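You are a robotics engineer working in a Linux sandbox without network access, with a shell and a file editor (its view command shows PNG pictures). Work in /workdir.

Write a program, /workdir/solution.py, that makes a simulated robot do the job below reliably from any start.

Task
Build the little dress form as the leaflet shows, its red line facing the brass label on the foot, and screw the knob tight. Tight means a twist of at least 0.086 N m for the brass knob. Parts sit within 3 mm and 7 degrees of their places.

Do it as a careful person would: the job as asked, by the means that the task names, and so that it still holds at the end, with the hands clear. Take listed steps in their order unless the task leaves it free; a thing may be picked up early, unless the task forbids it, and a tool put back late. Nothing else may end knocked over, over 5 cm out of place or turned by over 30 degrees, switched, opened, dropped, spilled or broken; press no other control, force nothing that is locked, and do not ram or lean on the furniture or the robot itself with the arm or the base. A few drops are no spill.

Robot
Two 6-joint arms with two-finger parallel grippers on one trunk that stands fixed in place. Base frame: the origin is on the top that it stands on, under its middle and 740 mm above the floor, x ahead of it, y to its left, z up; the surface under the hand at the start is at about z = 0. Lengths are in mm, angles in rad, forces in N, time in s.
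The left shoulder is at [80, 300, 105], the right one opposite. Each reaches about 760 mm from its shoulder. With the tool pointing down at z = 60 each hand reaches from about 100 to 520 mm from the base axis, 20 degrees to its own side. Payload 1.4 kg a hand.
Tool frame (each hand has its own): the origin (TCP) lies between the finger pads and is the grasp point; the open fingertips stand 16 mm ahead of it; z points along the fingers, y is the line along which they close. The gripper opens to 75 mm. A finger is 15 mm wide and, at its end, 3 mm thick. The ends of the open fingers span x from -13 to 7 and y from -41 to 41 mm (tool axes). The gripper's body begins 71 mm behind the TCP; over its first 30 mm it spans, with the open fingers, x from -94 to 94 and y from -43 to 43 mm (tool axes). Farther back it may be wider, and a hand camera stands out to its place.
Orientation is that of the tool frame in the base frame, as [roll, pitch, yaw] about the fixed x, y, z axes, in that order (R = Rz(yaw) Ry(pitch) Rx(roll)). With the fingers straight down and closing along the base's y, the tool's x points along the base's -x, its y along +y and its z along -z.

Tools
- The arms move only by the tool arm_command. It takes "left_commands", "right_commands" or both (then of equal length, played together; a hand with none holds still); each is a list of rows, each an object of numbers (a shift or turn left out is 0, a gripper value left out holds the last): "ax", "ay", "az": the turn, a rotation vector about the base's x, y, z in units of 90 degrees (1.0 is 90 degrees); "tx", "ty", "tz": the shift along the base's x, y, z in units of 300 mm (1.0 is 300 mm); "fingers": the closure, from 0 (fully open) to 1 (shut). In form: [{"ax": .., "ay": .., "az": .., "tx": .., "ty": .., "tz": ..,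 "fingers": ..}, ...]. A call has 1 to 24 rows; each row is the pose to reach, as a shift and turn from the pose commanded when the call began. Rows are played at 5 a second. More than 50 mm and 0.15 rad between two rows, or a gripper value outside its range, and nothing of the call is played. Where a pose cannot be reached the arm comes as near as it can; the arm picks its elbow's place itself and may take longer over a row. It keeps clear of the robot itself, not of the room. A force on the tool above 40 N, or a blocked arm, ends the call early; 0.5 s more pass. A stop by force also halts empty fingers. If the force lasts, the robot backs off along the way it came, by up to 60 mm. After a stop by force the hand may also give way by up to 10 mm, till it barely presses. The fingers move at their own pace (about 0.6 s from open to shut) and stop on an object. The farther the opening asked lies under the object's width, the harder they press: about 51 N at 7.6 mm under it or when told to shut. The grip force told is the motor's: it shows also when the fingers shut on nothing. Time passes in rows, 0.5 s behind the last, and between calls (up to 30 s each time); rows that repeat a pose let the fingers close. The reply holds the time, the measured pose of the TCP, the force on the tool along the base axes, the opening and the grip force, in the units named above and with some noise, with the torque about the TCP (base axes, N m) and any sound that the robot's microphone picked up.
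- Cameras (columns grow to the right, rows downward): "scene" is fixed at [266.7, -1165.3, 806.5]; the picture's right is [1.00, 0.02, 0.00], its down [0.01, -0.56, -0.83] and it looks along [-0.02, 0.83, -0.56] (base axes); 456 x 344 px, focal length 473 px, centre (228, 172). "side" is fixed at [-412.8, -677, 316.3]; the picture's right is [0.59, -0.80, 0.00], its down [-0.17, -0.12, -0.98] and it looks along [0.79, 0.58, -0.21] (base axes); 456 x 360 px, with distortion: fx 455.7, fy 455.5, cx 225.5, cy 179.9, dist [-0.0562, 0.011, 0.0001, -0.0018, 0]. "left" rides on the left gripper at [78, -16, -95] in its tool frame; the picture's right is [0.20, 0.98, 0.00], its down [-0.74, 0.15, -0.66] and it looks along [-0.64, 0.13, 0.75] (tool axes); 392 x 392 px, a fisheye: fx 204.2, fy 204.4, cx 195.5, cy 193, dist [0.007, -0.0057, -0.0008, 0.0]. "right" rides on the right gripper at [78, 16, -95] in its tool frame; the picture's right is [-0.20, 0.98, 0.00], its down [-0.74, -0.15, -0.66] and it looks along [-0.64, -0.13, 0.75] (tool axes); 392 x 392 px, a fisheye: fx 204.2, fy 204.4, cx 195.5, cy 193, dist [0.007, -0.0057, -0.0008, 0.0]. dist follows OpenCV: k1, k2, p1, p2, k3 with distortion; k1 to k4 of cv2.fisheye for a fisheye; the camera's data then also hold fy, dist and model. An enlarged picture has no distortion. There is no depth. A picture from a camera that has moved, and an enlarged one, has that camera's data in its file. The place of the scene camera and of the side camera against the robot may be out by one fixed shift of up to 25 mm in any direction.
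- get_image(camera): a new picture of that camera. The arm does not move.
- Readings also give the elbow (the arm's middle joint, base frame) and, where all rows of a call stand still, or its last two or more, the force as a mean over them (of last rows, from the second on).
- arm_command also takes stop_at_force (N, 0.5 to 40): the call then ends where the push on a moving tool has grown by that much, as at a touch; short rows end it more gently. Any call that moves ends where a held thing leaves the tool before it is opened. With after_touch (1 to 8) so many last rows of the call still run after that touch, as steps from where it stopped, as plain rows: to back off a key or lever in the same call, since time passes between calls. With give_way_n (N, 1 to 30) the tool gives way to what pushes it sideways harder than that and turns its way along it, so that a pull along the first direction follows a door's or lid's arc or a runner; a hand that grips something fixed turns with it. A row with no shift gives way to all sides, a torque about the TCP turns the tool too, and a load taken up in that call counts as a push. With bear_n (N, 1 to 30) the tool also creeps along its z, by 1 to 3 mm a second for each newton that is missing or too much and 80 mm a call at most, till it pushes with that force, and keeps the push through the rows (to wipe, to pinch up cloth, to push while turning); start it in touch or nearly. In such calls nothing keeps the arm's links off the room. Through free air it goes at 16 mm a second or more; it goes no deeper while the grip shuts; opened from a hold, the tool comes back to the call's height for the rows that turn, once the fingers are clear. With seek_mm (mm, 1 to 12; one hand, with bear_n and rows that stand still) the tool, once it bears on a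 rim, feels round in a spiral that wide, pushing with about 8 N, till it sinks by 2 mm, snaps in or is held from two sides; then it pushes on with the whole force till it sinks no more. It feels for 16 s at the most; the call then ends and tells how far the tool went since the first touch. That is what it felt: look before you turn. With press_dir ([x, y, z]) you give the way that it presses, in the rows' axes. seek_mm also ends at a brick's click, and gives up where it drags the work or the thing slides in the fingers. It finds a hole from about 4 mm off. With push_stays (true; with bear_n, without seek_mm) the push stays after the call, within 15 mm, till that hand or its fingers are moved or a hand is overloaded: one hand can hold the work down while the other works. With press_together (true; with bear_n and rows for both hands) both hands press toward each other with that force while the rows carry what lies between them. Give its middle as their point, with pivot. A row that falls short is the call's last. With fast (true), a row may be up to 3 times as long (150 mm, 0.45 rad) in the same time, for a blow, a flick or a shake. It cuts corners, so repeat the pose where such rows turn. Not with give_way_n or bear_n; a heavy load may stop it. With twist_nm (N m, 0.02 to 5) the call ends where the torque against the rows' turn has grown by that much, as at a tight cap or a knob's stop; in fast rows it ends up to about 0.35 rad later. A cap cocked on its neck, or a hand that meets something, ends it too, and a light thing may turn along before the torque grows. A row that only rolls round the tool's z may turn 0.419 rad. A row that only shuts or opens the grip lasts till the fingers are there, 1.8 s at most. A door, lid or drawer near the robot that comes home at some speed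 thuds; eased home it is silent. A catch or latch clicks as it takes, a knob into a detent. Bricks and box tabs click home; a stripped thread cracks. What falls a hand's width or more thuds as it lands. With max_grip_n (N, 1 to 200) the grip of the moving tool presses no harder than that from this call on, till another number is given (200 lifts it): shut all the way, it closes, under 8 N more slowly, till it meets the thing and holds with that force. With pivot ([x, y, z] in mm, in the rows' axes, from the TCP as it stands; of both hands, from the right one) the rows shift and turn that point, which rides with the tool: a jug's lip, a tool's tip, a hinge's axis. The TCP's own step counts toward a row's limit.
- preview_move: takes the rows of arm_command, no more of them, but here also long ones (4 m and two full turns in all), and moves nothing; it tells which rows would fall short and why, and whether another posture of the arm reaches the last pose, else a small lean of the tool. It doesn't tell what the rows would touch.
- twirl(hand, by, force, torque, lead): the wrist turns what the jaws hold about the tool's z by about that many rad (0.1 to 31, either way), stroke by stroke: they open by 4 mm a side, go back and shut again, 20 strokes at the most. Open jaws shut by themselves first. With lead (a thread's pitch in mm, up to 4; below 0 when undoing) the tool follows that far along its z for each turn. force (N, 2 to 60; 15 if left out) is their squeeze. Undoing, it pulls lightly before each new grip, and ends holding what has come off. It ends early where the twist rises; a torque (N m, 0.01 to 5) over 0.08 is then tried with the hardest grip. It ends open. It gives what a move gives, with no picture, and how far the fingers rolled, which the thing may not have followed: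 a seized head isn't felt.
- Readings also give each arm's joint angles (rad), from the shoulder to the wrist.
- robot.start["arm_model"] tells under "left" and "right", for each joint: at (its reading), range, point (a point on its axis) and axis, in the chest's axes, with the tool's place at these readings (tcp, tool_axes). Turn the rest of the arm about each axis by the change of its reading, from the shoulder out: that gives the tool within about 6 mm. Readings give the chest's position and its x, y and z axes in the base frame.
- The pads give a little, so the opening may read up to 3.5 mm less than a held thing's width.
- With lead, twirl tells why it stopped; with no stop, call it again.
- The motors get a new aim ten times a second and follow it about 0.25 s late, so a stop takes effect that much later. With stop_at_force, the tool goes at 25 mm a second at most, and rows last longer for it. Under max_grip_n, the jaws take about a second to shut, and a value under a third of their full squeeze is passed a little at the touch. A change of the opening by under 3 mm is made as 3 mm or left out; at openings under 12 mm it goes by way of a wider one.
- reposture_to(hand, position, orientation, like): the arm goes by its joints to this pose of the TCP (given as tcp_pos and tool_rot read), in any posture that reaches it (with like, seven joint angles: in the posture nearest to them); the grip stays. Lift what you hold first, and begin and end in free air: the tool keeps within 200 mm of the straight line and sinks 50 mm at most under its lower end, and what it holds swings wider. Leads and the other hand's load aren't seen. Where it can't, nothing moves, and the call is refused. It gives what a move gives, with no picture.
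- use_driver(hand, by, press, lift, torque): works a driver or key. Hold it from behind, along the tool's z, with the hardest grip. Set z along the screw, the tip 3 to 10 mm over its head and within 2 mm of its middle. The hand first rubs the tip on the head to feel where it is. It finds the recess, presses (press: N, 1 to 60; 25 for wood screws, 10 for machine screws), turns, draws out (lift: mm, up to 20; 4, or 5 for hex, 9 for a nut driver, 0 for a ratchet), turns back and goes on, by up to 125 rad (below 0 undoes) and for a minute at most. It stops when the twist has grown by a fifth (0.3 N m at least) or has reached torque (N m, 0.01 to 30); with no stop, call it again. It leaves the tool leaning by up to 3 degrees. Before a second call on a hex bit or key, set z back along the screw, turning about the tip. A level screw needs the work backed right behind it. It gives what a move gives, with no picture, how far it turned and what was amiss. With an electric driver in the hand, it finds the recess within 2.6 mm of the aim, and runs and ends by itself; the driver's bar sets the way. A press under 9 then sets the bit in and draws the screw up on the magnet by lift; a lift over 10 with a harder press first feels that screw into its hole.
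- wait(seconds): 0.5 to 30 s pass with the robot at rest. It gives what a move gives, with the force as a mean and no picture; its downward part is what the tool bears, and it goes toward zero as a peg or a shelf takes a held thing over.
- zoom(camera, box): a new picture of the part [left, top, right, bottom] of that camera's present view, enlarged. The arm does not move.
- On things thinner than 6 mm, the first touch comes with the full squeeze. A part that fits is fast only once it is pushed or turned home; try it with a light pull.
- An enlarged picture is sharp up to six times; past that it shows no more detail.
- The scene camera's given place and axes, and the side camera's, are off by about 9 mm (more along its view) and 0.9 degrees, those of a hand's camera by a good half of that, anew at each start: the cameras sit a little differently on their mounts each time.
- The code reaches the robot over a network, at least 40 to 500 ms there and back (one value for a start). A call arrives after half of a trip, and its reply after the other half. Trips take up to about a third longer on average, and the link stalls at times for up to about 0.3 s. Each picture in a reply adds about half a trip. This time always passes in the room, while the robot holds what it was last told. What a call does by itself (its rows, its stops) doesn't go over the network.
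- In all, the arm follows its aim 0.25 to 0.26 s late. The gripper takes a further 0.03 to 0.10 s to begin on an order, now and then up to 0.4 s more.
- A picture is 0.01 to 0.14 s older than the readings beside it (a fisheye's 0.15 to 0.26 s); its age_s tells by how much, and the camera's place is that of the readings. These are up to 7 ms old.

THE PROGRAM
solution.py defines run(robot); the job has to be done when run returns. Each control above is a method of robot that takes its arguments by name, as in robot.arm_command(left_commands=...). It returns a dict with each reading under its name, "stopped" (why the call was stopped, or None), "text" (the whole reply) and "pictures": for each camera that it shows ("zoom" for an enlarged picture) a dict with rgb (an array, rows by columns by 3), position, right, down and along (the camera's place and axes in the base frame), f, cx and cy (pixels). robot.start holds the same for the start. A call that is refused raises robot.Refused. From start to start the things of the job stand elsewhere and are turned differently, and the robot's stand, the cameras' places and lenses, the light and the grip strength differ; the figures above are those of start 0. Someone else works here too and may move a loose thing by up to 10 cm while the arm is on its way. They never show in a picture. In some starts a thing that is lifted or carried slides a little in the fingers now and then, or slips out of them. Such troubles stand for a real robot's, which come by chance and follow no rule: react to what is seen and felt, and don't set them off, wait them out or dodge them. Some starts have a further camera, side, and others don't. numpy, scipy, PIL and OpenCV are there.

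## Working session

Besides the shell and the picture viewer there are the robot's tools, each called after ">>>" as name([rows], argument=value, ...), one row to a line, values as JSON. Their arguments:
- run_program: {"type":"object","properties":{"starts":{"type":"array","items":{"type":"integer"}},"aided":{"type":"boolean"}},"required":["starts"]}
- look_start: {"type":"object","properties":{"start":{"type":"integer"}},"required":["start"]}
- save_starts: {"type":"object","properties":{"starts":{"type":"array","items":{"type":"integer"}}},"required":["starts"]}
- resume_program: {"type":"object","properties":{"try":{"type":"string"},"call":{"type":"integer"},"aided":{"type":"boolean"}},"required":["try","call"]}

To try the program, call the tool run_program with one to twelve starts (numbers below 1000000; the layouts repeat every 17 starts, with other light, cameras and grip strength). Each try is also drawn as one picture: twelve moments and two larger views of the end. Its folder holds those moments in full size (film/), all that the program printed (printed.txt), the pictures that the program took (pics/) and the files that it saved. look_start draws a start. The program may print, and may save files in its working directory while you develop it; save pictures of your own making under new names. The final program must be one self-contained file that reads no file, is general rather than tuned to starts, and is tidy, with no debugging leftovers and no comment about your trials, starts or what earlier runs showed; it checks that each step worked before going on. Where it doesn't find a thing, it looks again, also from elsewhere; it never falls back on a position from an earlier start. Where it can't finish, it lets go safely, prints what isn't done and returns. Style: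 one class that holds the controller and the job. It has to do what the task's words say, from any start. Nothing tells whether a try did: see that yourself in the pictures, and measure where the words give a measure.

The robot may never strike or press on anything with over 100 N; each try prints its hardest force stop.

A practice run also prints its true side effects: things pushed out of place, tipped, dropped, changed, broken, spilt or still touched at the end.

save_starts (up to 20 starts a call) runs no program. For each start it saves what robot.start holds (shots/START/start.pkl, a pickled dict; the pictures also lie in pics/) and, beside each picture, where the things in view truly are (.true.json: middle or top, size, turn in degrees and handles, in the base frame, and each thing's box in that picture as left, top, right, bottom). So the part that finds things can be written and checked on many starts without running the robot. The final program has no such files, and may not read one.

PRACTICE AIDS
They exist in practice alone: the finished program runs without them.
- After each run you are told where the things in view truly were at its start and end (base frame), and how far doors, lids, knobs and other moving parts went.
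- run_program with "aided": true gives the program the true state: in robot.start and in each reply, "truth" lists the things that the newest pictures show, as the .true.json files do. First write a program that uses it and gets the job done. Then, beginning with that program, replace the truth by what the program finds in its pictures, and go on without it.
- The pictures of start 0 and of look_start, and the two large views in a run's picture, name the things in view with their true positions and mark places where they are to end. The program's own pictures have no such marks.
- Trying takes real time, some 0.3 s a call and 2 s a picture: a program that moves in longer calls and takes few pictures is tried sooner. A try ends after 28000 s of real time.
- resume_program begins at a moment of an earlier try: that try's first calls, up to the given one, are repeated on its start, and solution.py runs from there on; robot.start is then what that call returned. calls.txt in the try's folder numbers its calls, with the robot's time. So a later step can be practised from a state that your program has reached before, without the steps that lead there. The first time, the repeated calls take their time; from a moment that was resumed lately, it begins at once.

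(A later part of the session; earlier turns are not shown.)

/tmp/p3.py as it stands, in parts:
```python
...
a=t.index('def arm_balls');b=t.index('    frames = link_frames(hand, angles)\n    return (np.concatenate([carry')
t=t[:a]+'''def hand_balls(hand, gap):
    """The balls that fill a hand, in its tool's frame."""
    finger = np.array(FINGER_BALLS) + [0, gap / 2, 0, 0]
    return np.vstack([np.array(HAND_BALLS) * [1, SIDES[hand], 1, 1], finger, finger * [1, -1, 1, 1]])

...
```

>>> run_program(starts=[124,126,135,136,137,138,139,140,141,142,143,144], aided=true)

```text
start 124: the program ran to its end; ended at 1899 s after 1436 calls; force stops 0; side effects: none; picture: runs/074_start124/film.png
truly, at the start (base frame, mm): iron foot middle [440.0, -38.0, 42.0], turned -46.0 degrees; felt ring middle [194.0, -282.0, 9.0], turned -102.0 degrees; turned sleeve middle [135.0, 182.0, 18.0], turned -23.0 degrees; oval plate middle [159.0, -116.0, 11.0], turned -134.0 degrees; seat section middle [299.0, 393.0, 18.0], turned 83.0 degrees; hip section middle [601.0, -390.0, 19.0], turned -168.0 degrees; waist section middle [445.0, 163.0, 18.0], turned -65.0 degrees; midriff section middle [429.0, -223.0, 18.0], turned 180.0 degrees; bust section middle [330.0, 254.0, 20.0], turned -43.0 degrees; shoulder section middle [244.0, 116.0, 36.0], turned -145.0 degrees; neck section middle [279.0, -73.0, 9.0], turned -85.0 degrees; neck disc middle [332.0, 134.0, 5.0], turned 148.0 degrees; brass knob middle [481.0, -310.0, 11.0], turned 143.0 degrees; leaflet middle [649.0, 311.0, 133.0], turned -91.0 degrees; figure card middle [654.0, -206.0, 120.0], turned -91.0 degrees
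truly, at the end (base frame, mm): iron foot middle [440.0, -38.0, 42.0], turned -46.0 degrees; felt ring middle [440.0, -38.0, 29.0], turned 20.0 degrees; turned sleeve middle [441.0, -37.0, 56.0], turned -64.0 degrees; oval plate middle [440.0, -37.0, 85.0], turned -46.0 degrees; seat section middle [442.0, -36.0, 104.0], turned -45.0 degrees; hip section middle [442.0, -36.0, 131.0], turned -48.0 degrees; waist section middle [441.0, -37.0, 158.0], turned -48.0 degrees; midriff section middle [439.0, -38.0, 184.0], turned -49.0 degrees; bust section middle [438.0, -39.0, 212.0], turned -47.0 degrees; shoulder section middle [439.0, -38.0, 258.0], turned -46.0 degrees; neck section middle [440.0, -36.0, 262.0], turned -86.0 degrees; neck disc middle [441.0, -38.0, 276.0], turned -130.0 degrees; brass knob middle [440.0, -37.0, 295.0], turned -159.0 degrees

start 126: the program ran to its end; ended at 1682 s after 1209 calls; force stops 0; side effects: none; picture: runs/074_start126/film.png
truly, at the start (base frame, mm): iron foot middle [379.0, 25.0, 42.0], turned 87.0 degrees; felt ring middle [518.0, 48.0, 9.0], turned -86.0 degrees; turned sleeve middle [196.0, 271.0, 18.0], turned 68.0 degrees; oval plate middle [227.0, -35.0, 11.0], turned 61.0 degrees; seat section middle [502.0, 158.0, 18.0], turned 81.0 degrees; hip section middle [451.0, -325.0, 19.0], turned 23.0 degrees; waist section middle [236.0, 106.0, 18.0], turned -147.0 degrees; midriff section middle [81.0, -141.0, 18.0], turned -165.0 degrees; bust section middle [336.0, 485.0, 20.0], turned -116.0 degrees; shoulder section middle [357.0, -220.0, 36.0], turned -91.0 degrees; neck section middle [428.0, 244.0, 9.0], turned -142.0 degrees; neck disc middle [364.0, 206.0, 5.0], turned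 -179.0 degrees; brass knob middle [460.0, -110.0, 11.0], turned -17.0 degrees; leaflet middle [654.0, 346.0, 133.0], turned -91.0 degrees; figure card middle [640.0, -158.0, 120.0], turned -88.0 degrees
truly, at the end (base frame, mm): iron foot middle [379.0, 25.0, 42.0], turned 87.0 degrees; felt ring middle [379.0, 24.0, 29.0], turned -97.0 degrees; turned sleeve middle [379.0, 25.0, 56.0], turned 41.0 degrees; oval plate middle [379.0, 25.0, 85.0], turned 85.0 degrees; seat section middle [377.0, 25.0, 104.0], turned 86.0 degrees; hip section middle [377.0, 25.0, 131.0], turned 84.0 degrees; waist section middle [378.0, 25.0, 158.0], turned 84.0 degrees; midriff section middle [379.0, 24.0, 184.0], turned 85.0 degrees; bust section middle [381.0, 24.0, 212.0], turned 86.0 degrees; shoulder section middle [380.0, 24.0, 258.0], turned 87.0 degrees; neck section middle [379.0, 24.0, 262.0], turned -157.0 degrees; neck disc middle [377.0, 23.0, 276.0], turned -169.0 degrees; brass knob middle [378.0, 24.0, 295.0], turned 114.0 degrees

start 135: the program ran to its end; ended at 2333 s after 1363 calls; force stops 0; side effects: none; picture: runs/074_start135/film.png
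truly, at the start (base frame, mm): iron foot middle [377.0, 244.0, 42.0], turned 0.0 degrees; felt ring middle [473.0, -82.0, 9.0], turned -11.0 degrees; turned sleeve middle [431.0, 485.0, 18.0], turned 114.0 degrees; oval plate middle [416.0, -207.0, 11.0], turned -91.0 degrees; seat section middle [218.0, 269.0, 18.0], turned 9.0 degrees; hip section middle [342.0, 98.0, 19.0], turned -167.0 degrees; waist section middle [455.0, 38.0, 18.0], turned 56.0 degrees; midriff section middle [163.0, -89.0, 18.0], turned -19.0 degrees; bust section middle [502.0, 241.0, 20.0], turned 127.0 degrees; shoulder section middle [209.0, 123.0, 36.0], turned -169.0 degrees; neck section middle [532.0, 121.0, 9.0], turned 60.0 degrees; neck disc middle [324.0, 365.0, 5.0], turned -75.0 degrees; brass knob middle [386.0, -70.0, 11.0], turned -138.0 degrees; leaflet middle [663.0, 401.0, 133.0], turned -89.0 degrees; figure card middle [650.0, -97.0, 120.0], turned -97.0 degrees
truly, at the end (base frame, mm): iron foot middle [377.0, 244.0, 42.0], turned 0.0 degrees; felt ring middle [378.0, 244.0, 29.0], turned 54.0 degrees; turned sleeve middle [377.0, 243.0, 56.0], turned 64.0 degrees; oval plate middle [377.0, 244.0, 85.0], turned 2.0 degrees; seat section middle [377.0, 246.0, 104.0], turned 5.0 degrees; hip section middle [377.0, 246.0, 131.0], turned 2.0 degrees; waist section middle [377.0, 245.0, 158.0], turned 1.0 degrees; midriff section middle [377.0, 243.0, 184.0], turned 2.0 degrees; bust section middle [377.0, 241.0, 212.0], turned 2.0 degrees; shoulder section middle [377.0, 242.0, 258.0], turned 0.0 degrees; neck section middle [377.0, 244.0, 262.0], turned 57.0 degrees; neck disc middle [377.0, 243.0, 276.0], turned 35.0 degrees; brass knob middle [377.0, 244.0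, 295.0], turned -140.0 degrees

start 136: the program ran to its end; ended at 2028 s after 1432 calls; force stops 0; side effects: none; picture: runs/074_start136/film.png
truly, at the start (base frame, mm): iron foot middle [349.0, -125.0, 42.0], turned 43.0 degrees; felt ring middle [518.0, -171.0, 9.0], turned -58.0 degrees; turned sleeve middle [225.0, -64.0, 18.0], turned 122.0 degrees; oval plate middle [243.0, 67.0, 11.0], turned -122.0 degrees; seat section middle [385.0, 365.0, 18.0], turned 20.0 degrees; hip section middle [407.0, -287.0, 19.0], turned 139.0 degrees; waist section middle [551.0, -76.0, 18.0], turned 98.0 degrees; midriff section middle [185.0, -246.0, 18.0], turned 168.0 degrees; bust section middle [465.0, 114.0, 20.0], turned -89.0 degrees; shoulder section middle [197.0, -402.0, 36.0], turned -118.0 degrees; neck section middle [334.0, 228.0, 9.0], turned 90.0 degrees; neck disc middle [510.0, 232.0, 5.0], turned 18.0 degrees; brass knob middle [377.0, -394.0, 11.0], turned -67.0 degrees; leaflet middle [655.0, 259.0, 133.0], turned -91.0 degrees; figure card middle [667.0, -283.0, 120.0], turned -93.0 degrees
truly, at the end (base frame, mm): iron foot middle [349.0, -125.0, 42.0], turned 42.0 degrees; felt ring middle [350.0, -125.0, 29.0], turned -45.0 degrees; turned sleeve middle [350.0, -126.0, 56.0], turned 127.0 degrees; oval plate middle [349.0, -125.0, 85.0], turned -138.0 degrees; seat section middle [348.0, -124.0, 104.0], turned 43.0 degrees; hip section middle [348.0, -124.0, 131.0], turned 41.0 degrees; waist section middle [348.0, -125.0, 158.0], turned 41.0 degrees; midriff section middle [349.0, -127.0, 184.0], turned 42.0 degrees; bust section middle [351.0, -128.0, 212.0], turned 43.0 degrees; shoulder section middle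 [351.0, -127.0, 258.0], turned 41.0 degrees; neck section middle [350.0, -125.0, 262.0], turned 49.0 degrees; neck disc middle [349.0, -126.0, 276.0], turned -32.0 degrees; brass knob middle [349.0, -126.0, 295.0], turned 83.0 degrees

start 137: the program ran to its end; ended at 1968 s after 1369 calls; force stops 0; side effects: none; picture: runs/074_start137/film.png
truly, at the start (base frame, mm): iron foot middle [261.0, 35.0, 42.0], turned -140.0 degrees; felt ring middle [528.0, 95.0, 9.0], turned -1.0 degrees; turned sleeve middle [250.0, 184.0, 18.0], turned -48.0 degrees; oval plate middle [228.0, -146.0, 11.0], turned -134.0 degrees; seat section middle [381.0, 430.0, 18.0], turned -6.0 degrees; hip section middle [471.0, -51.0, 19.0], turned 40.0 degrees; waist section middle [434.0, 177.0, 18.0], turned -107.0 degrees; midriff section middle [152.0, -297.0, 18.0], turned 78.0 degrees; bust section middle [328.0, 192.0, 20.0], turned 77.0 degrees; shoulder section middle [419.0, 68.0, 36.0], turned 152.0 degrees; neck section middle [242.0, 334.0, 9.0], turned 20.0 degrees; neck disc middle [392.0, 361.0, 5.0], turned -14.0 degrees; brass knob middle [381.0, -77.0, 11.0], turned 53.0 degrees; leaflet middle [633.0, 379.0, 133.0], turned -85.0 degrees; figure card middle [649.0, -138.0, 120.0], turned -99.0 degrees
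truly, at the end (base frame, mm): iron foot middle [261.0, 35.0, 42.0], turned -141.0 degrees; felt ring middle [262.0, 35.0, 29.0], turned -22.0 degrees; turned sleeve middle [261.0, 36.0, 56.0], turned -60.0 degrees; oval plate middle [261.0, 35.0, 85.0], turned -140.0 degrees; seat section middle [262.0, 33.0, 104.0], turned -141.0 degrees; hip section middle [262.0, 33.0, 131.0], turned -143.0 degrees; waist section middle [261.0, 34.0, 158.0], turned -145.0 degrees; midriff section middle [260.0, 35.0, 184.0], turned -143.0 degrees; bust section middle [259.0, 37.0, 212.0], turned -143.0 degrees; shoulder section middle [259.0, 36.0, 258.0], turned -144.0 degrees; neck section middle [260.0, 34.0, 262.0], turned -58.0 degrees; neck disc middle [260.0, 34.0, 276.0], turned -9.0 degrees; brass knob middle [260.0, 35.0, 295.0], turned 95.0 degrees

start 138: the program ran to its end; ended at 2866 s after 1523 calls; force stops 0; side effects: none; picture: runs/074_start138/film.png
truly, at the start (base frame, mm): iron foot middle [324.0, 233.0, 42.0], turned -167.0 degrees; felt ring middle [382.0, 5.0, 9.0], turned 169.0 degrees; turned sleeve middle [426.0, 113.0, 18.0], turned 175.0 degrees; oval plate middle [180.0, -22.0, 11.0], turned -76.0 degrees; seat section middle [360.0, 421.0, 18.0], turned -158.0 degrees; hip section middle [422.0, -152.0, 19.0], turned -18.0 degrees; waist section middle [462.0, 279.0, 18.0], turned -83.0 degrees; midriff section middle [270.0, -158.0, 18.0], turned -13.0 degrees; bust section middle [237.0, 367.0, 20.0], turned -4.0 degrees; shoulder section middle [256.0, -251.0, 36.0], turned -14.0 degrees; neck section middle [211.0, 87.0, 9.0], turned -103.0 degrees; neck disc middle [198.0, 214.0, 5.0], turned 35.0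 degrees; brass knob middle [481.0, 144.0, 11.0], turned -117.0 degrees; figure card middle [595.0, -188.0, 120.0], turned -93.0 degrees; leaflet middle [643.0, 451.0, 133.0], turned -92.0 degrees
truly, at the end (base frame, mm): iron foot middle [324.0, 233.0, 42.0], turned -167.0 degrees; felt ring middle [325.0, 233.0, 29.0], turned -159.0 degrees; turned sleeve middle [324.0, 233.0, 56.0], turned -175.0 degrees; oval plate middle [324.0, 233.0, 85.0], turned 13.0 degrees; seat section middle [324.0, 231.0, 104.0], turned -168.0 degrees; hip section middle [324.0, 231.0, 131.0], turned -170.0 degrees; waist section middle [324.0, 232.0, 158.0], turned -167.0 degrees; midriff section middle [323.0, 234.0, 184.0], turned -165.0 degrees; bust section middle [323.0, 236.0, 212.0], turned -165.0 degrees; shoulder section middle [324.0, 236.0, 258.0], turned -165.0 degrees; neck section middle [324.0, 234.0, 262.0], turned -34.0 degrees; neck disc middle [325.0, 233.0, 276.0], turned 117.0 degrees; brass knob middle [324.0, 234.0, 295.0], turned 131.0 degrees

start 139: the program ran to its end; ended at 2186 s after 1621 calls; force stops 0; side effects: none; picture: runs/074_start139/film.png
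truly, at the start (base frame, mm): iron foot middle [221.0, 195.0, 42.0], turned -150.0 degrees; felt ring middle [489.0, 79.0, 9.0], turned -88.0 degrees; turned sleeve middle [468.0, 207.0, 18.0], turned 9.0 degrees; oval plate middle [223.0, 24.0, 11.0], turned 8.0 degrees; seat section middle [257.0, 469.0, 18.0], turned 86.0 degrees; hip section middle [421.0, -103.0, 19.0], turned -77.0 degrees; waist section middle [398.0, 93.0, 18.0], turned -102.0 degrees; midriff section middle [161.0, -173.0, 18.0], turned -85.0 degrees; bust section middle [379.0, 211.0, 20.0], turned -117.0 degrees; shoulder section middle [280.0, -279.0, 36.0], turned 5.0 degrees; neck section middle [552.0, 155.0, 9.0], turned 63.0 degrees; neck disc middle [305.0, 336.0, 5.0], turned -30.0 degrees; brass knob middle [308.0, 18.0, 11.0], turned 32.0 degrees; leaflet middle [665.0, 429.0, 133.0], turned -90.0 degrees; figure card middle [652.0, -71.0, 120.0], turned -96.0 degrees
truly, at the end (base frame, mm): iron foot middle [221.0, 195.0, 42.0], turned -151.0 degrees; felt ring middle [222.0, 196.0, 29.0], turned -35.0 degrees; turned sleeve middle [221.0, 195.0, 56.0], turned 2.0 degrees; oval plate middle [221.0, 195.0, 85.0], turned 31.0 degrees; seat section middle [222.0, 193.0, 104.0], turned -150.0 degrees; hip section middle [222.0, 193.0, 131.0], turned -152.0 degrees; waist section middle [222.0, 194.0, 158.0], turned -153.0 degrees; midriff section middle [220.0, 195.0, 184.0], turned -152.0 degrees; bust section middle [219.0, 197.0, 212.0], turned -151.0 degrees; shoulder section middle [220.0, 196.0, 258.0], turned -153.0 degrees; neck section middle [220.0, 194.0, 262.0], turned 52.0 degrees; neck disc middle [221.0, 194.0, 276.0], turned -77.0 degrees; brass knob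 middle [221.0, 194.0, 295.0], turned 132.0 degrees

start 140: the program ran to its end; ended at 1762 s after 1212 calls; force stops 0; side effects: none; picture: runs/074_start140/film.png
truly, at the start (base frame, mm): iron foot middle [407.0, 90.0, 42.0], turned 19.0 degrees; felt ring middle [147.0, 117.0, 9.0], turned -154.0 degrees; turned sleeve middle [151.0, 285.0, 18.0], turned 150.0 degrees; oval plate middle [277.0, -310.0, 11.0], turned -59.0 degrees; seat section middle [306.0, 466.0, 18.0], turned -7.0 degrees; hip section middle [422.0, -250.0, 19.0], turned 178.0 degrees; waist section middle [314.0, 335.0, 18.0], turned 41.0 degrees; midriff section middle [267.0, -198.0, 18.0], turned 110.0 degrees; bust section middle [255.0, 191.0, 20.0], turned -88.0 degrees; shoulder section middle [281.0, -68.0, 36.0], turned -16.0 degrees; neck section middle [236.0, 18.0, 9.0], turned 104.0 degrees; neck disc middle [121.0, 450.0, 5.0], turned 112.0 degrees; brass knob middle [181.0, -111.0, 11.0], turned -153.0 degrees; leaflet middle [613.0, 392.0, 133.0], turned -88.0 degrees; figure card middle [625.0, -128.0, 120.0], turned -90.0 degrees
truly, at the end (base frame, mm): iron foot middle [407.0, 90.0, 42.0], turned 19.0 degrees; felt ring middle [408.0, 90.0, 29.0], turned 167.0 degrees; turned sleeve middle [408.0, 90.0, 56.0], turned -167.0 degrees; oval plate middle [408.0, 90.0, 85.0], turned 20.0 degrees; seat section middle [407.0, 92.0, 104.0], turned 19.0 degrees; hip section middle [407.0, 92.0, 131.0], turned 17.0 degrees; waist section middle [407.0, 92.0, 158.0], turned 17.0 degrees; midriff section middle [407.0, 90.0, 184.0], turned 17.0 degrees; bust section middle [408.0, 88.0, 212.0], turned 17.0 degrees; shoulder section middle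 [407.0, 89.0, 258.0], turned 19.0 degrees; neck section middle [407.0, 91.0, 262.0], turned 141.0 degrees; neck disc middle [406.0, 91.0, 276.0], turned 80.0 degrees; brass knob middle [407.0, 91.0, 295.0], turned -138.0 degrees

start 141: the program ran to its end; ended at 2239 s after 1297 calls; force stops 0; side effects: none; picture: runs/074_start141/film.png
truly, at the start (base frame, mm): iron foot middle [440.0, -38.0, 42.0], turned -46.0 degrees; felt ring middle [194.0, -282.0, 9.0], turned -102.0 degrees; turned sleeve middle [135.0, 182.0, 18.0], turned -23.0 degrees; oval plate middle [159.0, -116.0, 11.0], turned -134.0 degrees; seat section middle [299.0, 393.0, 18.0], turned 83.0 degrees; hip section middle [601.0, -390.0, 19.0], turned -168.0 degrees; waist section middle [445.0, 163.0, 18.0], turned -65.0 degrees; midriff section middle [429.0, -223.0, 18.0], turned 180.0 degrees; bust section middle [330.0, 254.0, 20.0], turned -43.0 degrees; shoulder section middle [244.0, 116.0, 36.0], turned -145.0 degrees; neck section middle [279.0, -73.0, 9.0], turned -85.0 degrees; neck disc middle [332.0, 134.0, 5.0], turned 148.0 degrees; brass knob middle [481.0, -310.0, 11.0], turned 143.0 degrees; leaflet middle [649.0, 311.0, 133.0], turned -91.0 degrees; figure card middle [654.0, -206.0, 120.0], turned -91.0 degrees
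truly, at the end (base frame, mm): iron foot middle [440.0, -38.0, 42.0], turned -46.0 degrees; felt ring middle [441.0, -37.0, 29.0], turned 37.0 degrees; turned sleeve middle [441.0, -38.0, 56.0], turned -50.0 degrees; oval plate middle [440.0, -37.0, 85.0], turned -45.0 degrees; seat section middle [442.0, -36.0, 104.0], turned -44.0 degrees; hip section middle [442.0, -36.0, 131.0], turned -46.0 degrees; waist section middle [441.0, -37.0, 158.0], turned -46.0 degrees; midriff section middle [440.0, -38.0, 184.0], turned -45.0 degrees; bust section middle [438.0, -39.0, 212.0], turned -45.0 degrees; shoulder section middle [439.0, -39.0, 258.0], turned -44.0 degrees; neck section middle [440.0, -37.0, 262.0], turned -80.0 degrees; neck disc middle [441.0, -38.0, 276.0], turned -150.0 degrees; brass knob middle [440.0, -37.0, 295.0], turned -145.0 degrees

start 142: the program ran to its end; ended at 2005 s after 1332 calls; force stops 0; side effects: none; picture: runs/074_start142/film.png
truly, at the start (base frame, mm): iron foot middle [185.0, 157.0, 42.0], turned -109.0 degrees; felt ring middle [450.0, -308.0, 9.0], turned 133.0 degrees; turned sleeve middle [338.0, 217.0, 18.0], turned -93.0 degrees; oval plate middle [404.0, 91.0, 11.0], turned 40.0 degrees; seat section middle [486.0, 369.0, 18.0], turned 82.0 degrees; hip section middle [411.0, -23.0, 19.0], turned 135.0 degrees; waist section middle [564.0, 42.0, 18.0], turned 160.0 degrees; midriff section middle [333.0, -195.0, 18.0], turned 159.0 degrees; bust section middle [415.0, 519.0, 20.0], turned -153.0 degrees; shoulder section middle [166.0, -152.0, 36.0], turned -78.0 degrees; neck section middle [314.0, 66.0, 9.0], turned -23.0 degrees; neck disc middle [206.0, 315.0, 5.0], turned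 23.0 degrees; brass knob middle [385.0, 236.0, 11.0], turned 5.0 degrees; leaflet middle [661.0, 441.0, 133.0], turned -90.0 degrees; figure card middle [668.0, -138.0, 120.0], turned -93.0 degrees
truly, at the end (base frame, mm): iron foot middle [185.0, 157.0, 42.0], turned -109.0 degrees; felt ring middle [186.0, 158.0, 29.0], turned -161.0 degrees; turned sleeve middle [186.0, 157.0, 56.0], turned -86.0 degrees; oval plate middle [185.0, 157.0, 85.0], turned 69.0 degrees; seat section middle [187.0, 157.0, 104.0], turned -111.0 degrees; hip section middle [186.0, 156.0, 131.0], turned -112.0 degrees; waist section middle [185.0, 157.0, 158.0], turned -110.0 degrees; midriff section middle [184.0, 158.0, 184.0], turned -110.0 degrees; bust section middle [182.0, 159.0, 212.0], turned -108.0 degrees; shoulder section middle [183.0, 159.0, 258.0], turned -107.0 degrees; neck section middle [185.0, 158.0, 262.0], turned 31.0 degrees; neck disc middle [185.0, 158.0, 276.0], turned -21.0 degrees; brass knob middle [185.0, 158.0, 295.0], turned -107.0 degrees

start 143: the program ran to its end; ended at 2094 s after 1411 calls; force stops 0; side effects: none; picture: runs/074_start143/film.png
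truly, at the start (base frame, mm): iron foot middle [379.0, 25.0, 42.0], turned 87.0 degrees; felt ring middle [518.0, 48.0, 9.0], turned -86.0 degrees; turned sleeve middle [196.0, 271.0, 18.0], turned 68.0 degrees; oval plate middle [227.0, -35.0, 11.0], turned 61.0 degrees; seat section middle [502.0, 158.0, 18.0], turned 81.0 degrees; hip section middle [451.0, -325.0, 19.0], turned 23.0 degrees; waist section middle [236.0, 106.0, 18.0], turned -147.0 degrees; midriff section middle [81.0, -141.0, 18.0], turned -165.0 degrees; bust section middle [336.0, 485.0, 20.0], turned -116.0 degrees; shoulder section middle [357.0, -220.0, 36.0], turned -91.0 degrees; neck section middle [428.0, 244.0, 9.0], turned -142.0 degrees; neck disc middle [364.0, 206.0, 5.0], turned -179.0 degrees; brass knob middle [460.0, -110.0, 11.0], turned -17.0 degrees; leaflet middle [654.0, 346.0, 133.0], turned -91.0 degrees; figure card middle [640.0, -158.0, 120.0], turned -88.0 degrees
truly, at the end (base frame, mm): iron foot middle [379.0, 25.0, 42.0], turned 87.0 degrees; felt ring middle [379.0, 24.0, 29.0], turned -96.0 degrees; turned sleeve middle [379.0, 25.0, 56.0], turned 41.0 degrees; oval plate middle [379.0, 25.0, 85.0], turned 87.0 degrees; seat section middle [376.0, 25.0, 104.0], turned 87.0 degrees; hip section middle [376.0, 25.0, 131.0], turned 85.0 degrees; waist section middle [378.0, 25.0, 158.0], turned 84.0 degrees; midriff section middle [380.0, 25.0, 184.0], turned 85.0 degrees; bust section middle [381.0, 25.0, 212.0], turned 86.0 degrees; shoulder section middle [381.0, 25.0, 258.0], turned 87.0 degrees; neck section middle [378.0, 25.0, 262.0], turned -157.0 degrees; neck disc middle [379.0, 24.0, 276.0], turned -180.0 degrees; brass knob middle [379.0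, 25.0, 295.0], turned 141.0 degrees

start 144: the program ran to its end; ended at 2092 s after 1231 calls; force stops 0; side effects: none; picture: runs/074_start144/film.png
truly, at the start (base frame, mm): iron foot middle [401.0, 4.0, 42.0], turned -15.0 degrees; felt ring middle [181.0, 41.0, 9.0], turned 29.0 degrees; turned sleeve middle [143.0, 381.0, 18.0], turned 102.0 degrees; oval plate middle [293.0, -266.0, 11.0], turned 88.0 degrees; seat section middle [447.0, 481.0, 18.0], turned -51.0 degrees; hip section middle [445.0, -144.0, 19.0], turned -36.0 degrees; waist section middle [472.0, 236.0, 18.0], turned -173.0 degrees; midriff section middle [205.0, -212.0, 18.0], turned -100.0 degrees; bust section middle [575.0, 90.0, 20.0], turned -172.0 degrees; shoulder section middle [236.0, 183.0, 36.0], turned -178.0 degrees; neck section middle [342.0, 401.0, 9.0], turned -161.0 degrees; neck disc middle [252.0, 468.0, 5.0], turned -81.0 degrees; brass knob middle [317.0, 193.0, 11.0], turned 154.0 degrees; leaflet middle [644.0, 445.0, 133.0], turned -92.0 degrees; figure card middle [662.0, -143.0, 120.0], turned -93.0 degrees
truly, at the end (base frame, mm): iron foot middle [401.0, 4.0, 42.0], turned -16.0 degrees; felt ring middle [402.0, 4.0, 29.0], turned 47.0 degrees; oval plate middle [401.0, 4.0, 85.0], turned -14.0 degrees; seat section middle [401.0, 6.0, 104.0], turned -14.0 degrees; hip section middle [401.0, 6.0, 131.0], turned -16.0 degrees; waist section middle [401.0, 6.0, 158.0], turned -16.0 degrees; midriff section middle [401.0, 4.0, 184.0], turned -18.0 degrees; bust section middle [400.0, 2.0, 212.0], turned -18.0 degrees; shoulder section middle [401.0, 3.0, 258.0], turned -16.0 degrees; neck section middle [402.0, 5.0,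 262.0], turned 132.0 degrees; neck disc middle [401.0, 5.0, 276.0], turned -79.0 degrees; brass knob middle [401.0, 5.0, 295.0], turned 115.0 degrees
```

```bash
cd /workdir && ./sm 074
```

```text
== 124:   1899 end #1436 cpu 120 |  STOPPED x1, lower! x1, move! x1, rock x1, route! x1,
 inspect twists [ 0.6  0.9 -1.  -2.1 -2.7 -1.1  0.2] [-0.45 -0.35] max 1.1 knob 247 true [-0.69  1.28] max 1.5 yaws [0, 1, -2, -2, -3, -1, 0]
== 126:   1682 end #1209 cpu 102 |  STOPPED x1, rock x1,
 inspect twists [-1.2 -1.2 -2.8 -2.9 -1.9 -0.8 -0. ] [-0.75  0.87] max 1.1 knob 27 true [-0.95  0.95] max 1.4 yaws [-2, -1, -3, -3, -2, -1, 0]
== 135:   2332 end #1363 cpu 121 |  STOPPED x1, lower! x1, rock x1,
 inspect twists [ 3.   4.5  2.3  1.1  2.2  1.7 -0.1] [-0.16 -0.3 ] max 0.4 knob 220 true [0. 0.] max 0.2 yaws [2, 5, 2, 1, 2, 2, 0]
== 136:   2028 end #1432 cpu 123 |  STOPPED x1, rock x2,
 inspect twists [ 0.9  1.3 -1.  -0.5 -0.9 -0.1 -1.3] [-1.1  -0.98] max 1.8 knob 42 true [ 0.18 -0.82] max 1.4 yaws [0, 1, -1, -1, 0, 1, -1]
== 137:   1968 end #1369 cpu 117 |  SOUND x1, STOPPED x2, lose neck x1, move! x1, rock x1, still_held! x1,
 inspect twists [-0.  -1.1 -2.4 -4.2 -3.1 -2.6 -3.9] [1.21 0.  ] max 1.2 knob 239 true [ 1.03 -0.04] max 1.0 yaws [1, 0, -2, -4, -2, -2, -3]
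== 138:   2866 end #1523 cpu 128 |  lower! x7, put_aside x1, rock x2,
 inspect twists [-0.5 -1.2 -3.1 -0.8  0.7  0.7  1.1] [ 0.49 -0.36] max 1.2 knob 296 true [-0.74 -0.92] max 1.2 yaws [0, -1, -3, 0, 2, 2, 2]
== 139:   2186 end #1621 cpu 134 |  SOUND x1, STOPPED x4, confirm! x1, lose plate x2, lose shoulder x1, lower! x3, move! x2, pick! x2, rock x1, route! x1, still_held! x2, take_view! x6,
 inspect twists [ 1.6  0.3 -1.8 -2.3 -2.1 -1.6 -2.3] [0.89 0.44] max 1.0 knob 285 true [0.46 0.64] max 1.0 yaws [2, 1, -1, -2, -1, 0, -2]
== 140:   1762 end #1212 cpu 92 |  STOPPED x2, rock x1,
 inspect twists [ 0.5 -0.2 -2.1 -1.6 -0.9 -0.8 -0.3] [-0.65  0.77] max 1.0 knob 203 true [-0.33  1.05] max 1.1 yaws [1, 0, -2, -2, -2, -2, 0]
== 141:   2239 end #1297 cpu 116 |  SOUND x1, STOPPED x3, lose disc x1, lose midriff x1, move! x2, rock x1, still_held! x2,
 inspect twists [1.1 2.5 0.5 0.1 1.5 1.  2.2] [-0.23 -0.34] max 0.6 knob 259 true [-0.05  0.58] max 1.0 yaws [1, 2, 0, 0, 1, 1, 2]
== 142:   2005 end #1332 cpu 113 |  SOUND x1, STOPPED x8, confirm! x1, lose disc x1, lose waist x1, move! x2, pick! x1, rock x1, route! x1, still_held! x1, take_view! x6,
 inspect twists [-2.3 -2.1 -3.6 -1.8 -1.4  0.6  1.5] [ 0.19 -0.88] max 1.5 knob 0 true [-1.31 -0.54] max 1.4 yaws [-2, -2, -3, -1, -1, 1, 2]
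== 143:   2094 end #1411 cpu 113 |  grip_knob! x1, move! x1, rock x1, route! x1, screw! x1,
 inspect twists [ 0.2  0.5 -2.  -2.1 -1.  -0.3  0.3] [-0.38  0.33] max 0.6 knob 54 true [0.1 0. ] max 1.1 yaws [0, 0, -2, -3, -2, -1, 0]
== 144:   2092 end #1231 cpu 102 |  STOPPED x1, rock x1,
 inspect twists [ 1.2  1.3 -0.8 -0.8 -2.8 -2.6 -0.7] [-0.46  0.34] max 1.2 knob 131 true [0.28 1.04] max 1.1 yaws [2, 2, 0, 0, -2, -2, 0]
```

```bash
cd /workdir && for d in runs/074_start* runs/073_start*; do echo "${d##*start}: $(grep inspect $d/log.txt | grep -o 'knob [0-9]*' | tr '\n' ' ') | $(grep stroke $d/log.txt | tail -1 | cut -c8-120)"; done; W=170 ./lg 74 143 | sed -n '/finish/,$p' | head -90
```

```text
124: knob 256 knob 247 knob 247  |   stroke 2 5 8 13 8 19 19 F [-0.6, -1.6, 0.3]
126: knob 47 knob 27 knob 27  |   stroke -1 2 5 8 11 17 19 23 32 F [-2.3, 0.2, 1.2]
135: knob 240 knob 219 knob 220  |   stroke 12 26 7 23 26 F [-1.6, -0.6, 1.3]
136: knob 60 knob 42 knob 41 knob 42  |   stroke 16 13 11 23 28 F [-0.3, -2.1, 1.8]
137: knob 253 knob 239 knob 239  |   stroke 1 2 6 9 13 18 20 20 F [0.4, -0.8, -0.7]
138: knob 315 knob 296 knob 296 knob 296  |   stroke 6 9 11 12 20 12 12 25 28 F [-0.6, -3.2, 0.1]
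139: knob 299 knob 285 knob 285  |   stroke 5 10 10 13 19 23 F [0.4, -1.8, 0.5]
140: knob 218 knob 203 knob 203  |   stroke 0 5 3 6 12 13 19 24 F [-1.3, 0.2, -0.8]
141: knob 280 knob 259 knob 259  |   stroke 17 19 22 18 13 25 32 F [-0.7, -1.4, 0.3]
142: knob 18 knob 0 knob 0  |   stroke 4 6 8 8 18 23 25 F [0.6, -1.1, 0.7]
143: knob 72 knob 190 knob 54 knob 54  |   stroke 6 8 8 12 23 26 F [0.2, -2.2, 0.2]
144: knob 149 knob 130 knob 131  |   stroke 0 2 8 7 8 13 15 24 27 F [-2.2, 0.2, -1.1]
123: knob 214 knob 195 knob 194  |   stroke 5 3 6 7 7 14 18 25 30 F [-2.0, -0.7, 0.1]
124:  | 
125: knob 346 knob 327 knob 327  |   stroke 9 8 12 20 26 F [1.0, 1.1, -0.2]
126:  | 
127: knob 150 knob 131 knob 131  |   stroke 3 6 6 12 15 13 18 24 30 F [-1.6, -0.4, -2.0]
128: knob 117 knob 99 knob 99  |   stroke 1 5 10 12 13 17 21 28 F [-2.0, 1.1, -0.1]
129: knob 77 knob 58 knob 58  |   stroke 8 5 8 13 16 19 28 F [0.3, -1.9, -0.6]
130: knob 151 knob 132 knob 132 knob 132  |   stroke 5 10 10 9 16 18 30 21 F [-1.1, 0.6, 0.2]
131: knob 91 knob 70 knob 70 knob 70  |   stroke 14 18 22 17 17 24 32 F [-0.3, 0.5, -0.6]
132: knob 239 knob 220 knob 220  |   stroke 8 10 8 10 13 17 18 26 26 F [-0.1, -3.1, -1.1]
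133: knob 138 knob 121 knob 122  |   stroke 21 25 F [0.0, -0.8, 1.3]
134: knob 245 knob 231 knob 231  |   stroke 5 6 0 8 8 11 19 24 F [0.9, -1.9, -2.4]
  1315 finish #898
  1320  arrive left [-3.02 -1.83 10.38]
  1354  inspect twists [ 1.4  0.8  0.1  0.  -0.1 -0.1  0.3] [-0.19  0.66] max 0.7 knob 72 true [-0.91  0.95] max 1.3 yaws [0, 0, 0, 0, 0, -1, -1]
  1360  knob_gap 6.05 [376.87  25.79 287.25] [-25.44  19.8   43.71]
  1362  screw left #922
  1365   knob_gap 5.78 [376.42  26.15 286.94] [-0.2  -1.92 16.85]
  1367   knob_gap 5.64 [376.14  25.53 286.84] [ 0.48 -0.03 12.6 ]
  1370   gap 21.1 25.6
  1384   knob_gap 5.62 [377.12  26.24 286.78] [-1.73 -0.24 14.2 ]
  1387   stroke 2 3 0 6 4 6 2 3 7 F [-2.2, -0.4, -0.9]
  1390   knob_gap 5.58 [376.97  25.95 286.74] [ 1.1  -1.26 15.  ]
  1392   knob_gap 5.47 [376.92  25.99 286.63] [ 1.03 -0.04 13.6 ]
  1395   gap 20.8 26.6
  1409   knob_gap 5.42 [377.47  26.41 286.51] [-1.03 -0.1  13.56]
  1412   stroke 6 4 6 4 0 5 5 5 4 F [-1.7, -0.3, 0.1]
  1415   knob_gap 5.32 [377.13  26.85 286.41] [-0.32 -0.62 13.93]
  1418   gap 20.8 26.4
  1432   knob_gap 5.26 [377.44  27.07 286.35] [-1.18  0.17 12.07]
  1435   stroke 6 7 6 2 4 3 8 5 5 F [-0.8, -0.6, 0.0]
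  1438   knob_gap 5.05 [377.22  26.86 286.19] [-1.02 -0.01 11.64]
  1441   gap 20.8 26.6
  1454   knob_gap 5.05 [377.44  26.82 286.13] [-1.6   0.55 13.02]
  1458   stroke 5 7 5 2 1 8 4 3 4 F [-1.9, 0.8, -0.6]
  1460   knob_gap 4.72 [377.08  27.03 285.82] [-0.89 -0.92 12.88]
  1464   gap 20.8 26.9
  1478   knob_gap 4.39 [377.12  27.38 285.48] [-0.25  0.02 13.37]
  1481   stroke 4 4 3 3 3 6 5 3 6 F [-1.7, -0.4, -0.6]
  1484   knob_gap 4.45 [376.78  27.06 285.56] [-0.19  0.86 12.25]
  1488   gap 20.8 26.5
  1501   knob_gap 4.10 [376.96  27.48 285.24] [-1.07 -0.83 12.87]
  1504   stroke 4 0 5 6 6 6 5 6 7 F [-2.1, -0.3, -2.4]
  1507   knob_gap 4.20 [376.75  27.46 285.27] [-0.96 -1.55 14.42]
  1508   knob_gap 4.06 [376.58  26.86 285.19] [-0.96  1.39 12.05]
  1510   knob_gap 3.99 [376.61  26.89 285.11] [-0.92  0.11 10.51]
  1513   gap 20.8 26.6
  1527   knob_gap 4.00 [377.13  27.13 285.1 ] [-1.55 -0.45 14.89]
  1530   stroke 3 4 4 3 1 6 6 3 8 F [-2.1, -0.6, -1.7]
  1533   knob_gap 4.17 [377.24  26.71 285.3 ] [-0.56 -0.71 13.2 ]
  1536   gap 20.8 26.6
  1550   knob_gap 3.84 [377.36  27.02 284.96] [-1.07 -0.57 12.59]
  1553   stroke 4 4 6 3 7 4 9 4 4 F [-1.8, -0.3, 0.4]
  1556   knob_gap 3.81 [377.22  26.84 284.95] [-0.23 -0.27 11.88]
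  1559   gap 20.8 26.2
  1573   knob_gap 3.64 [377.44  26.95 284.73] [-1.87 -0.41 13.87]
  1576   stroke 7 5 1 7 6 5 6 5 6 F [-2.2, -0.2, -0.4]
  1579   knob_gap 3.73 [377.46  26.82 284.82] [ 0.02 -0.55 12.52]
  1582   gap 20.8 25.6
  1595   knob_gap 3.72 [377.61  26.65 284.79] [-0.59  0.   12.78]
  1599   stroke 1 4 5 6 3 5 3 4 3 F [-2.2, -1.0, -0.4]
  1602   knob_gap 3.30 [377.37  27.18 284.38] [ 0.23 -1.75 14.86]
  1603   knob_gap 3.55 [377.65  26.66 284.63] [-1.26  1.77 11.18]
  1604   knob_gap 3.47 [377.53  26.35 284.65] [ 0.44  0.83 15.02]
  1608   gap 20.5 25.6
  1621   knob_gap 3.34 [377.84  26.35 284.47] [-0.87 -0.17 13.66]
  1624   stroke 7 3 0 6 6 2 3 6 7 F [-2.2, 0.5, 1.0]
  1627   knob_gap 3.29 [377.95  26.36 284.44] [-0.61  0.59  9.11]
  1628   knob_gap inf [377.56  25.78 284.27] [-0.26  1.95 10.37]
  1628   grip_knob FAILED left
  1628  screw FAILED left
  1656  arrive right [ 4.47 -1.21 -5.33]
  1657  arrive left [ 4.02  2.13 -8.97]
  1662  inspect twists [ -4.6  -6.1  -8.1 -10.6 -12.8 -14.7 -16.8] [0.42 0.06] max 0.5 knob 190 true [ 0.69 -0.08] max 0.9 yaws [-4, -6, -8, -10, -13, -15, -17]
  1669  knob_gap 3.10 [376.92  26.73 284.6 ] [-28.97 -17.84  41.02]
  1671  screw right #1129
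  1674   knob_gap 3.33 [377.68  26.73 284.76] [-0.48 -1.84 16.47]
  1676   knob_gap 3.28 [377.81  26.67 284.67] [ 0.81 -0.99 15.81]
  1677   knob_gap 3.25 [377.66  26.69 284.61] [ 0.56 -0.59 14.23]
  1681   gap 20.8 26.2
  1695   knob_gap 3.37 [377.49  27.22 284.69] [-0.17 -1.13 11.96]
  1698   stroke 2 5 2 2 3 4 3 2 6 F [-0.4, -1.5, -0.2]
  1701   knob_gap 2.83 [377.32  26.98 284.16] [ 1.28 -0.59 12.12]
  1702   knob_gap 2.71 [377.69  26.92 284.01] [-0.57 -0.26 13.32]
  1706   gap 20.8 26.4
  1719   knob_gap 3.23 [377.62  27.09 284.43] [ 0.32 -2.07 11.74]
  1722   stroke 6 4 4 5 3 5 7 4 6 F [-1.1, -1.4, 0.2]
  1725   knob_gap 2.99 [377.43  27.05 284.2 ] [ 2.39 -1.23 11.35]
  1727   knob_gap 2.85 [377.86  26.79 284.14] [-0.24 -0.11 13.43]
  1730   gap 20.8 32.0
  1744   knob_gap 2.67 [377.41  26.83 284.  ] [ 0.14 -1.82 13.57]
  1747   stroke 4 2 4 4 2 4 2 5 7 F [-0.8, -1.4, 0.7]
  1750   knob_gap 2.63 [377.36  26.93 283.91] [ 0.5  -0.58 12.54]
  1753   gap 20.8 25.7
  1766   knob_gap 2.15 [377.2   27.12 283.43] [-0.54 -1.58 12.66]
  1770   stroke 3 2 4 3 5 3 3 2 4 F [-0.2, -1.0, 0.2]
  1773   knob_gap 2.31 [377.59  27.   283.56] [ 0.38 -0.05 12.45]
  1776   gap 20.8 32.1
  1789   knob_gap 2.05 [377.43  26.98 283.26] [ 0.37 -1.92 12.53]
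  1792   stroke 6 1 3 5 7 7 4 4 1 F [-0.8, -1.6, 0.3]
  1795   knob_gap 2.07 [377.55  26.87 283.25] [ 1.11 -1.06 10.06]
  1796   knob_gap 2.01 [378.35  26.75 283.2 ] [ 1.94 -0.44 13.78]
```

```bash
cd /workdir && ./mk && cp solution.py final_075.py && cat > lint.py <<'E'
import ast,re,builtins
t=open('solution.py').read();tree=ast.parse(t)
defs=[n.name for n in ast.walk(tree) if isinstance(n,(ast.FunctionDef,ast.ClassDef))]
for n in tree.body:
    if isinstance(n,ast.Assign):
        defs+=[x.id for tg in n.targets for x in ast.walk(tg) if isinstance(x,ast.Name)]
    if isinstance(n,(ast.Import,ast.ImportFrom)): defs+=[a.asname or a.name for a in n.names]
print('unused',[d for d in set(defs) if len(re.findall(r'\b%s\b'%d,t))<2])
print('long',[i for i,l in enumerate(t.split('\n'),1) if len(l)>120], 'lines',t.count('\n'))
print('words',re.findall(r'.*\b(?:truth|open\(|pickle|debug|TODO|start \d|run \d).*',t))
stored={x.id for x in ast.walk(tree) if isinstance(x,ast.Name) and isinstance(x.ctx,ast.Store)}|{a.arg for a in ast.walk(tree) if isinstance(a,ast.arg)}|set(defs)|set(dir(builtins))|{'trouble'}
print('undefined',{x.id for x in ast.walk(tree) if isinstance(x,ast.Name)}-stored)
attrs=set(re.findall(r'self\.(\w+)',t));print('attrs',attrs-set(defs)-set(re.findall(r'self\.(\w+)(?:, self\.\w+)* = ',t))-set(re.findall(r', self\.(\w+) = ',t)))
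print('prints',re.findall(r'.*print\(.*',t))
E
python lint.py; tail -5 solution.py
```

```text
unused ['__init__']
long [] lines 2112
words []
undefined set()
attrs set()
prints ['                print(f\'Not done: {trouble}.\', f\'Not on the stack: {", ".join(left)}.\' if left else \'\')']
                print(f'Not done: {trouble}.', f'Not on the stack: {", ".join(left)}.' if left else '')


def run(robot):
    DressForm(robot).work()
```

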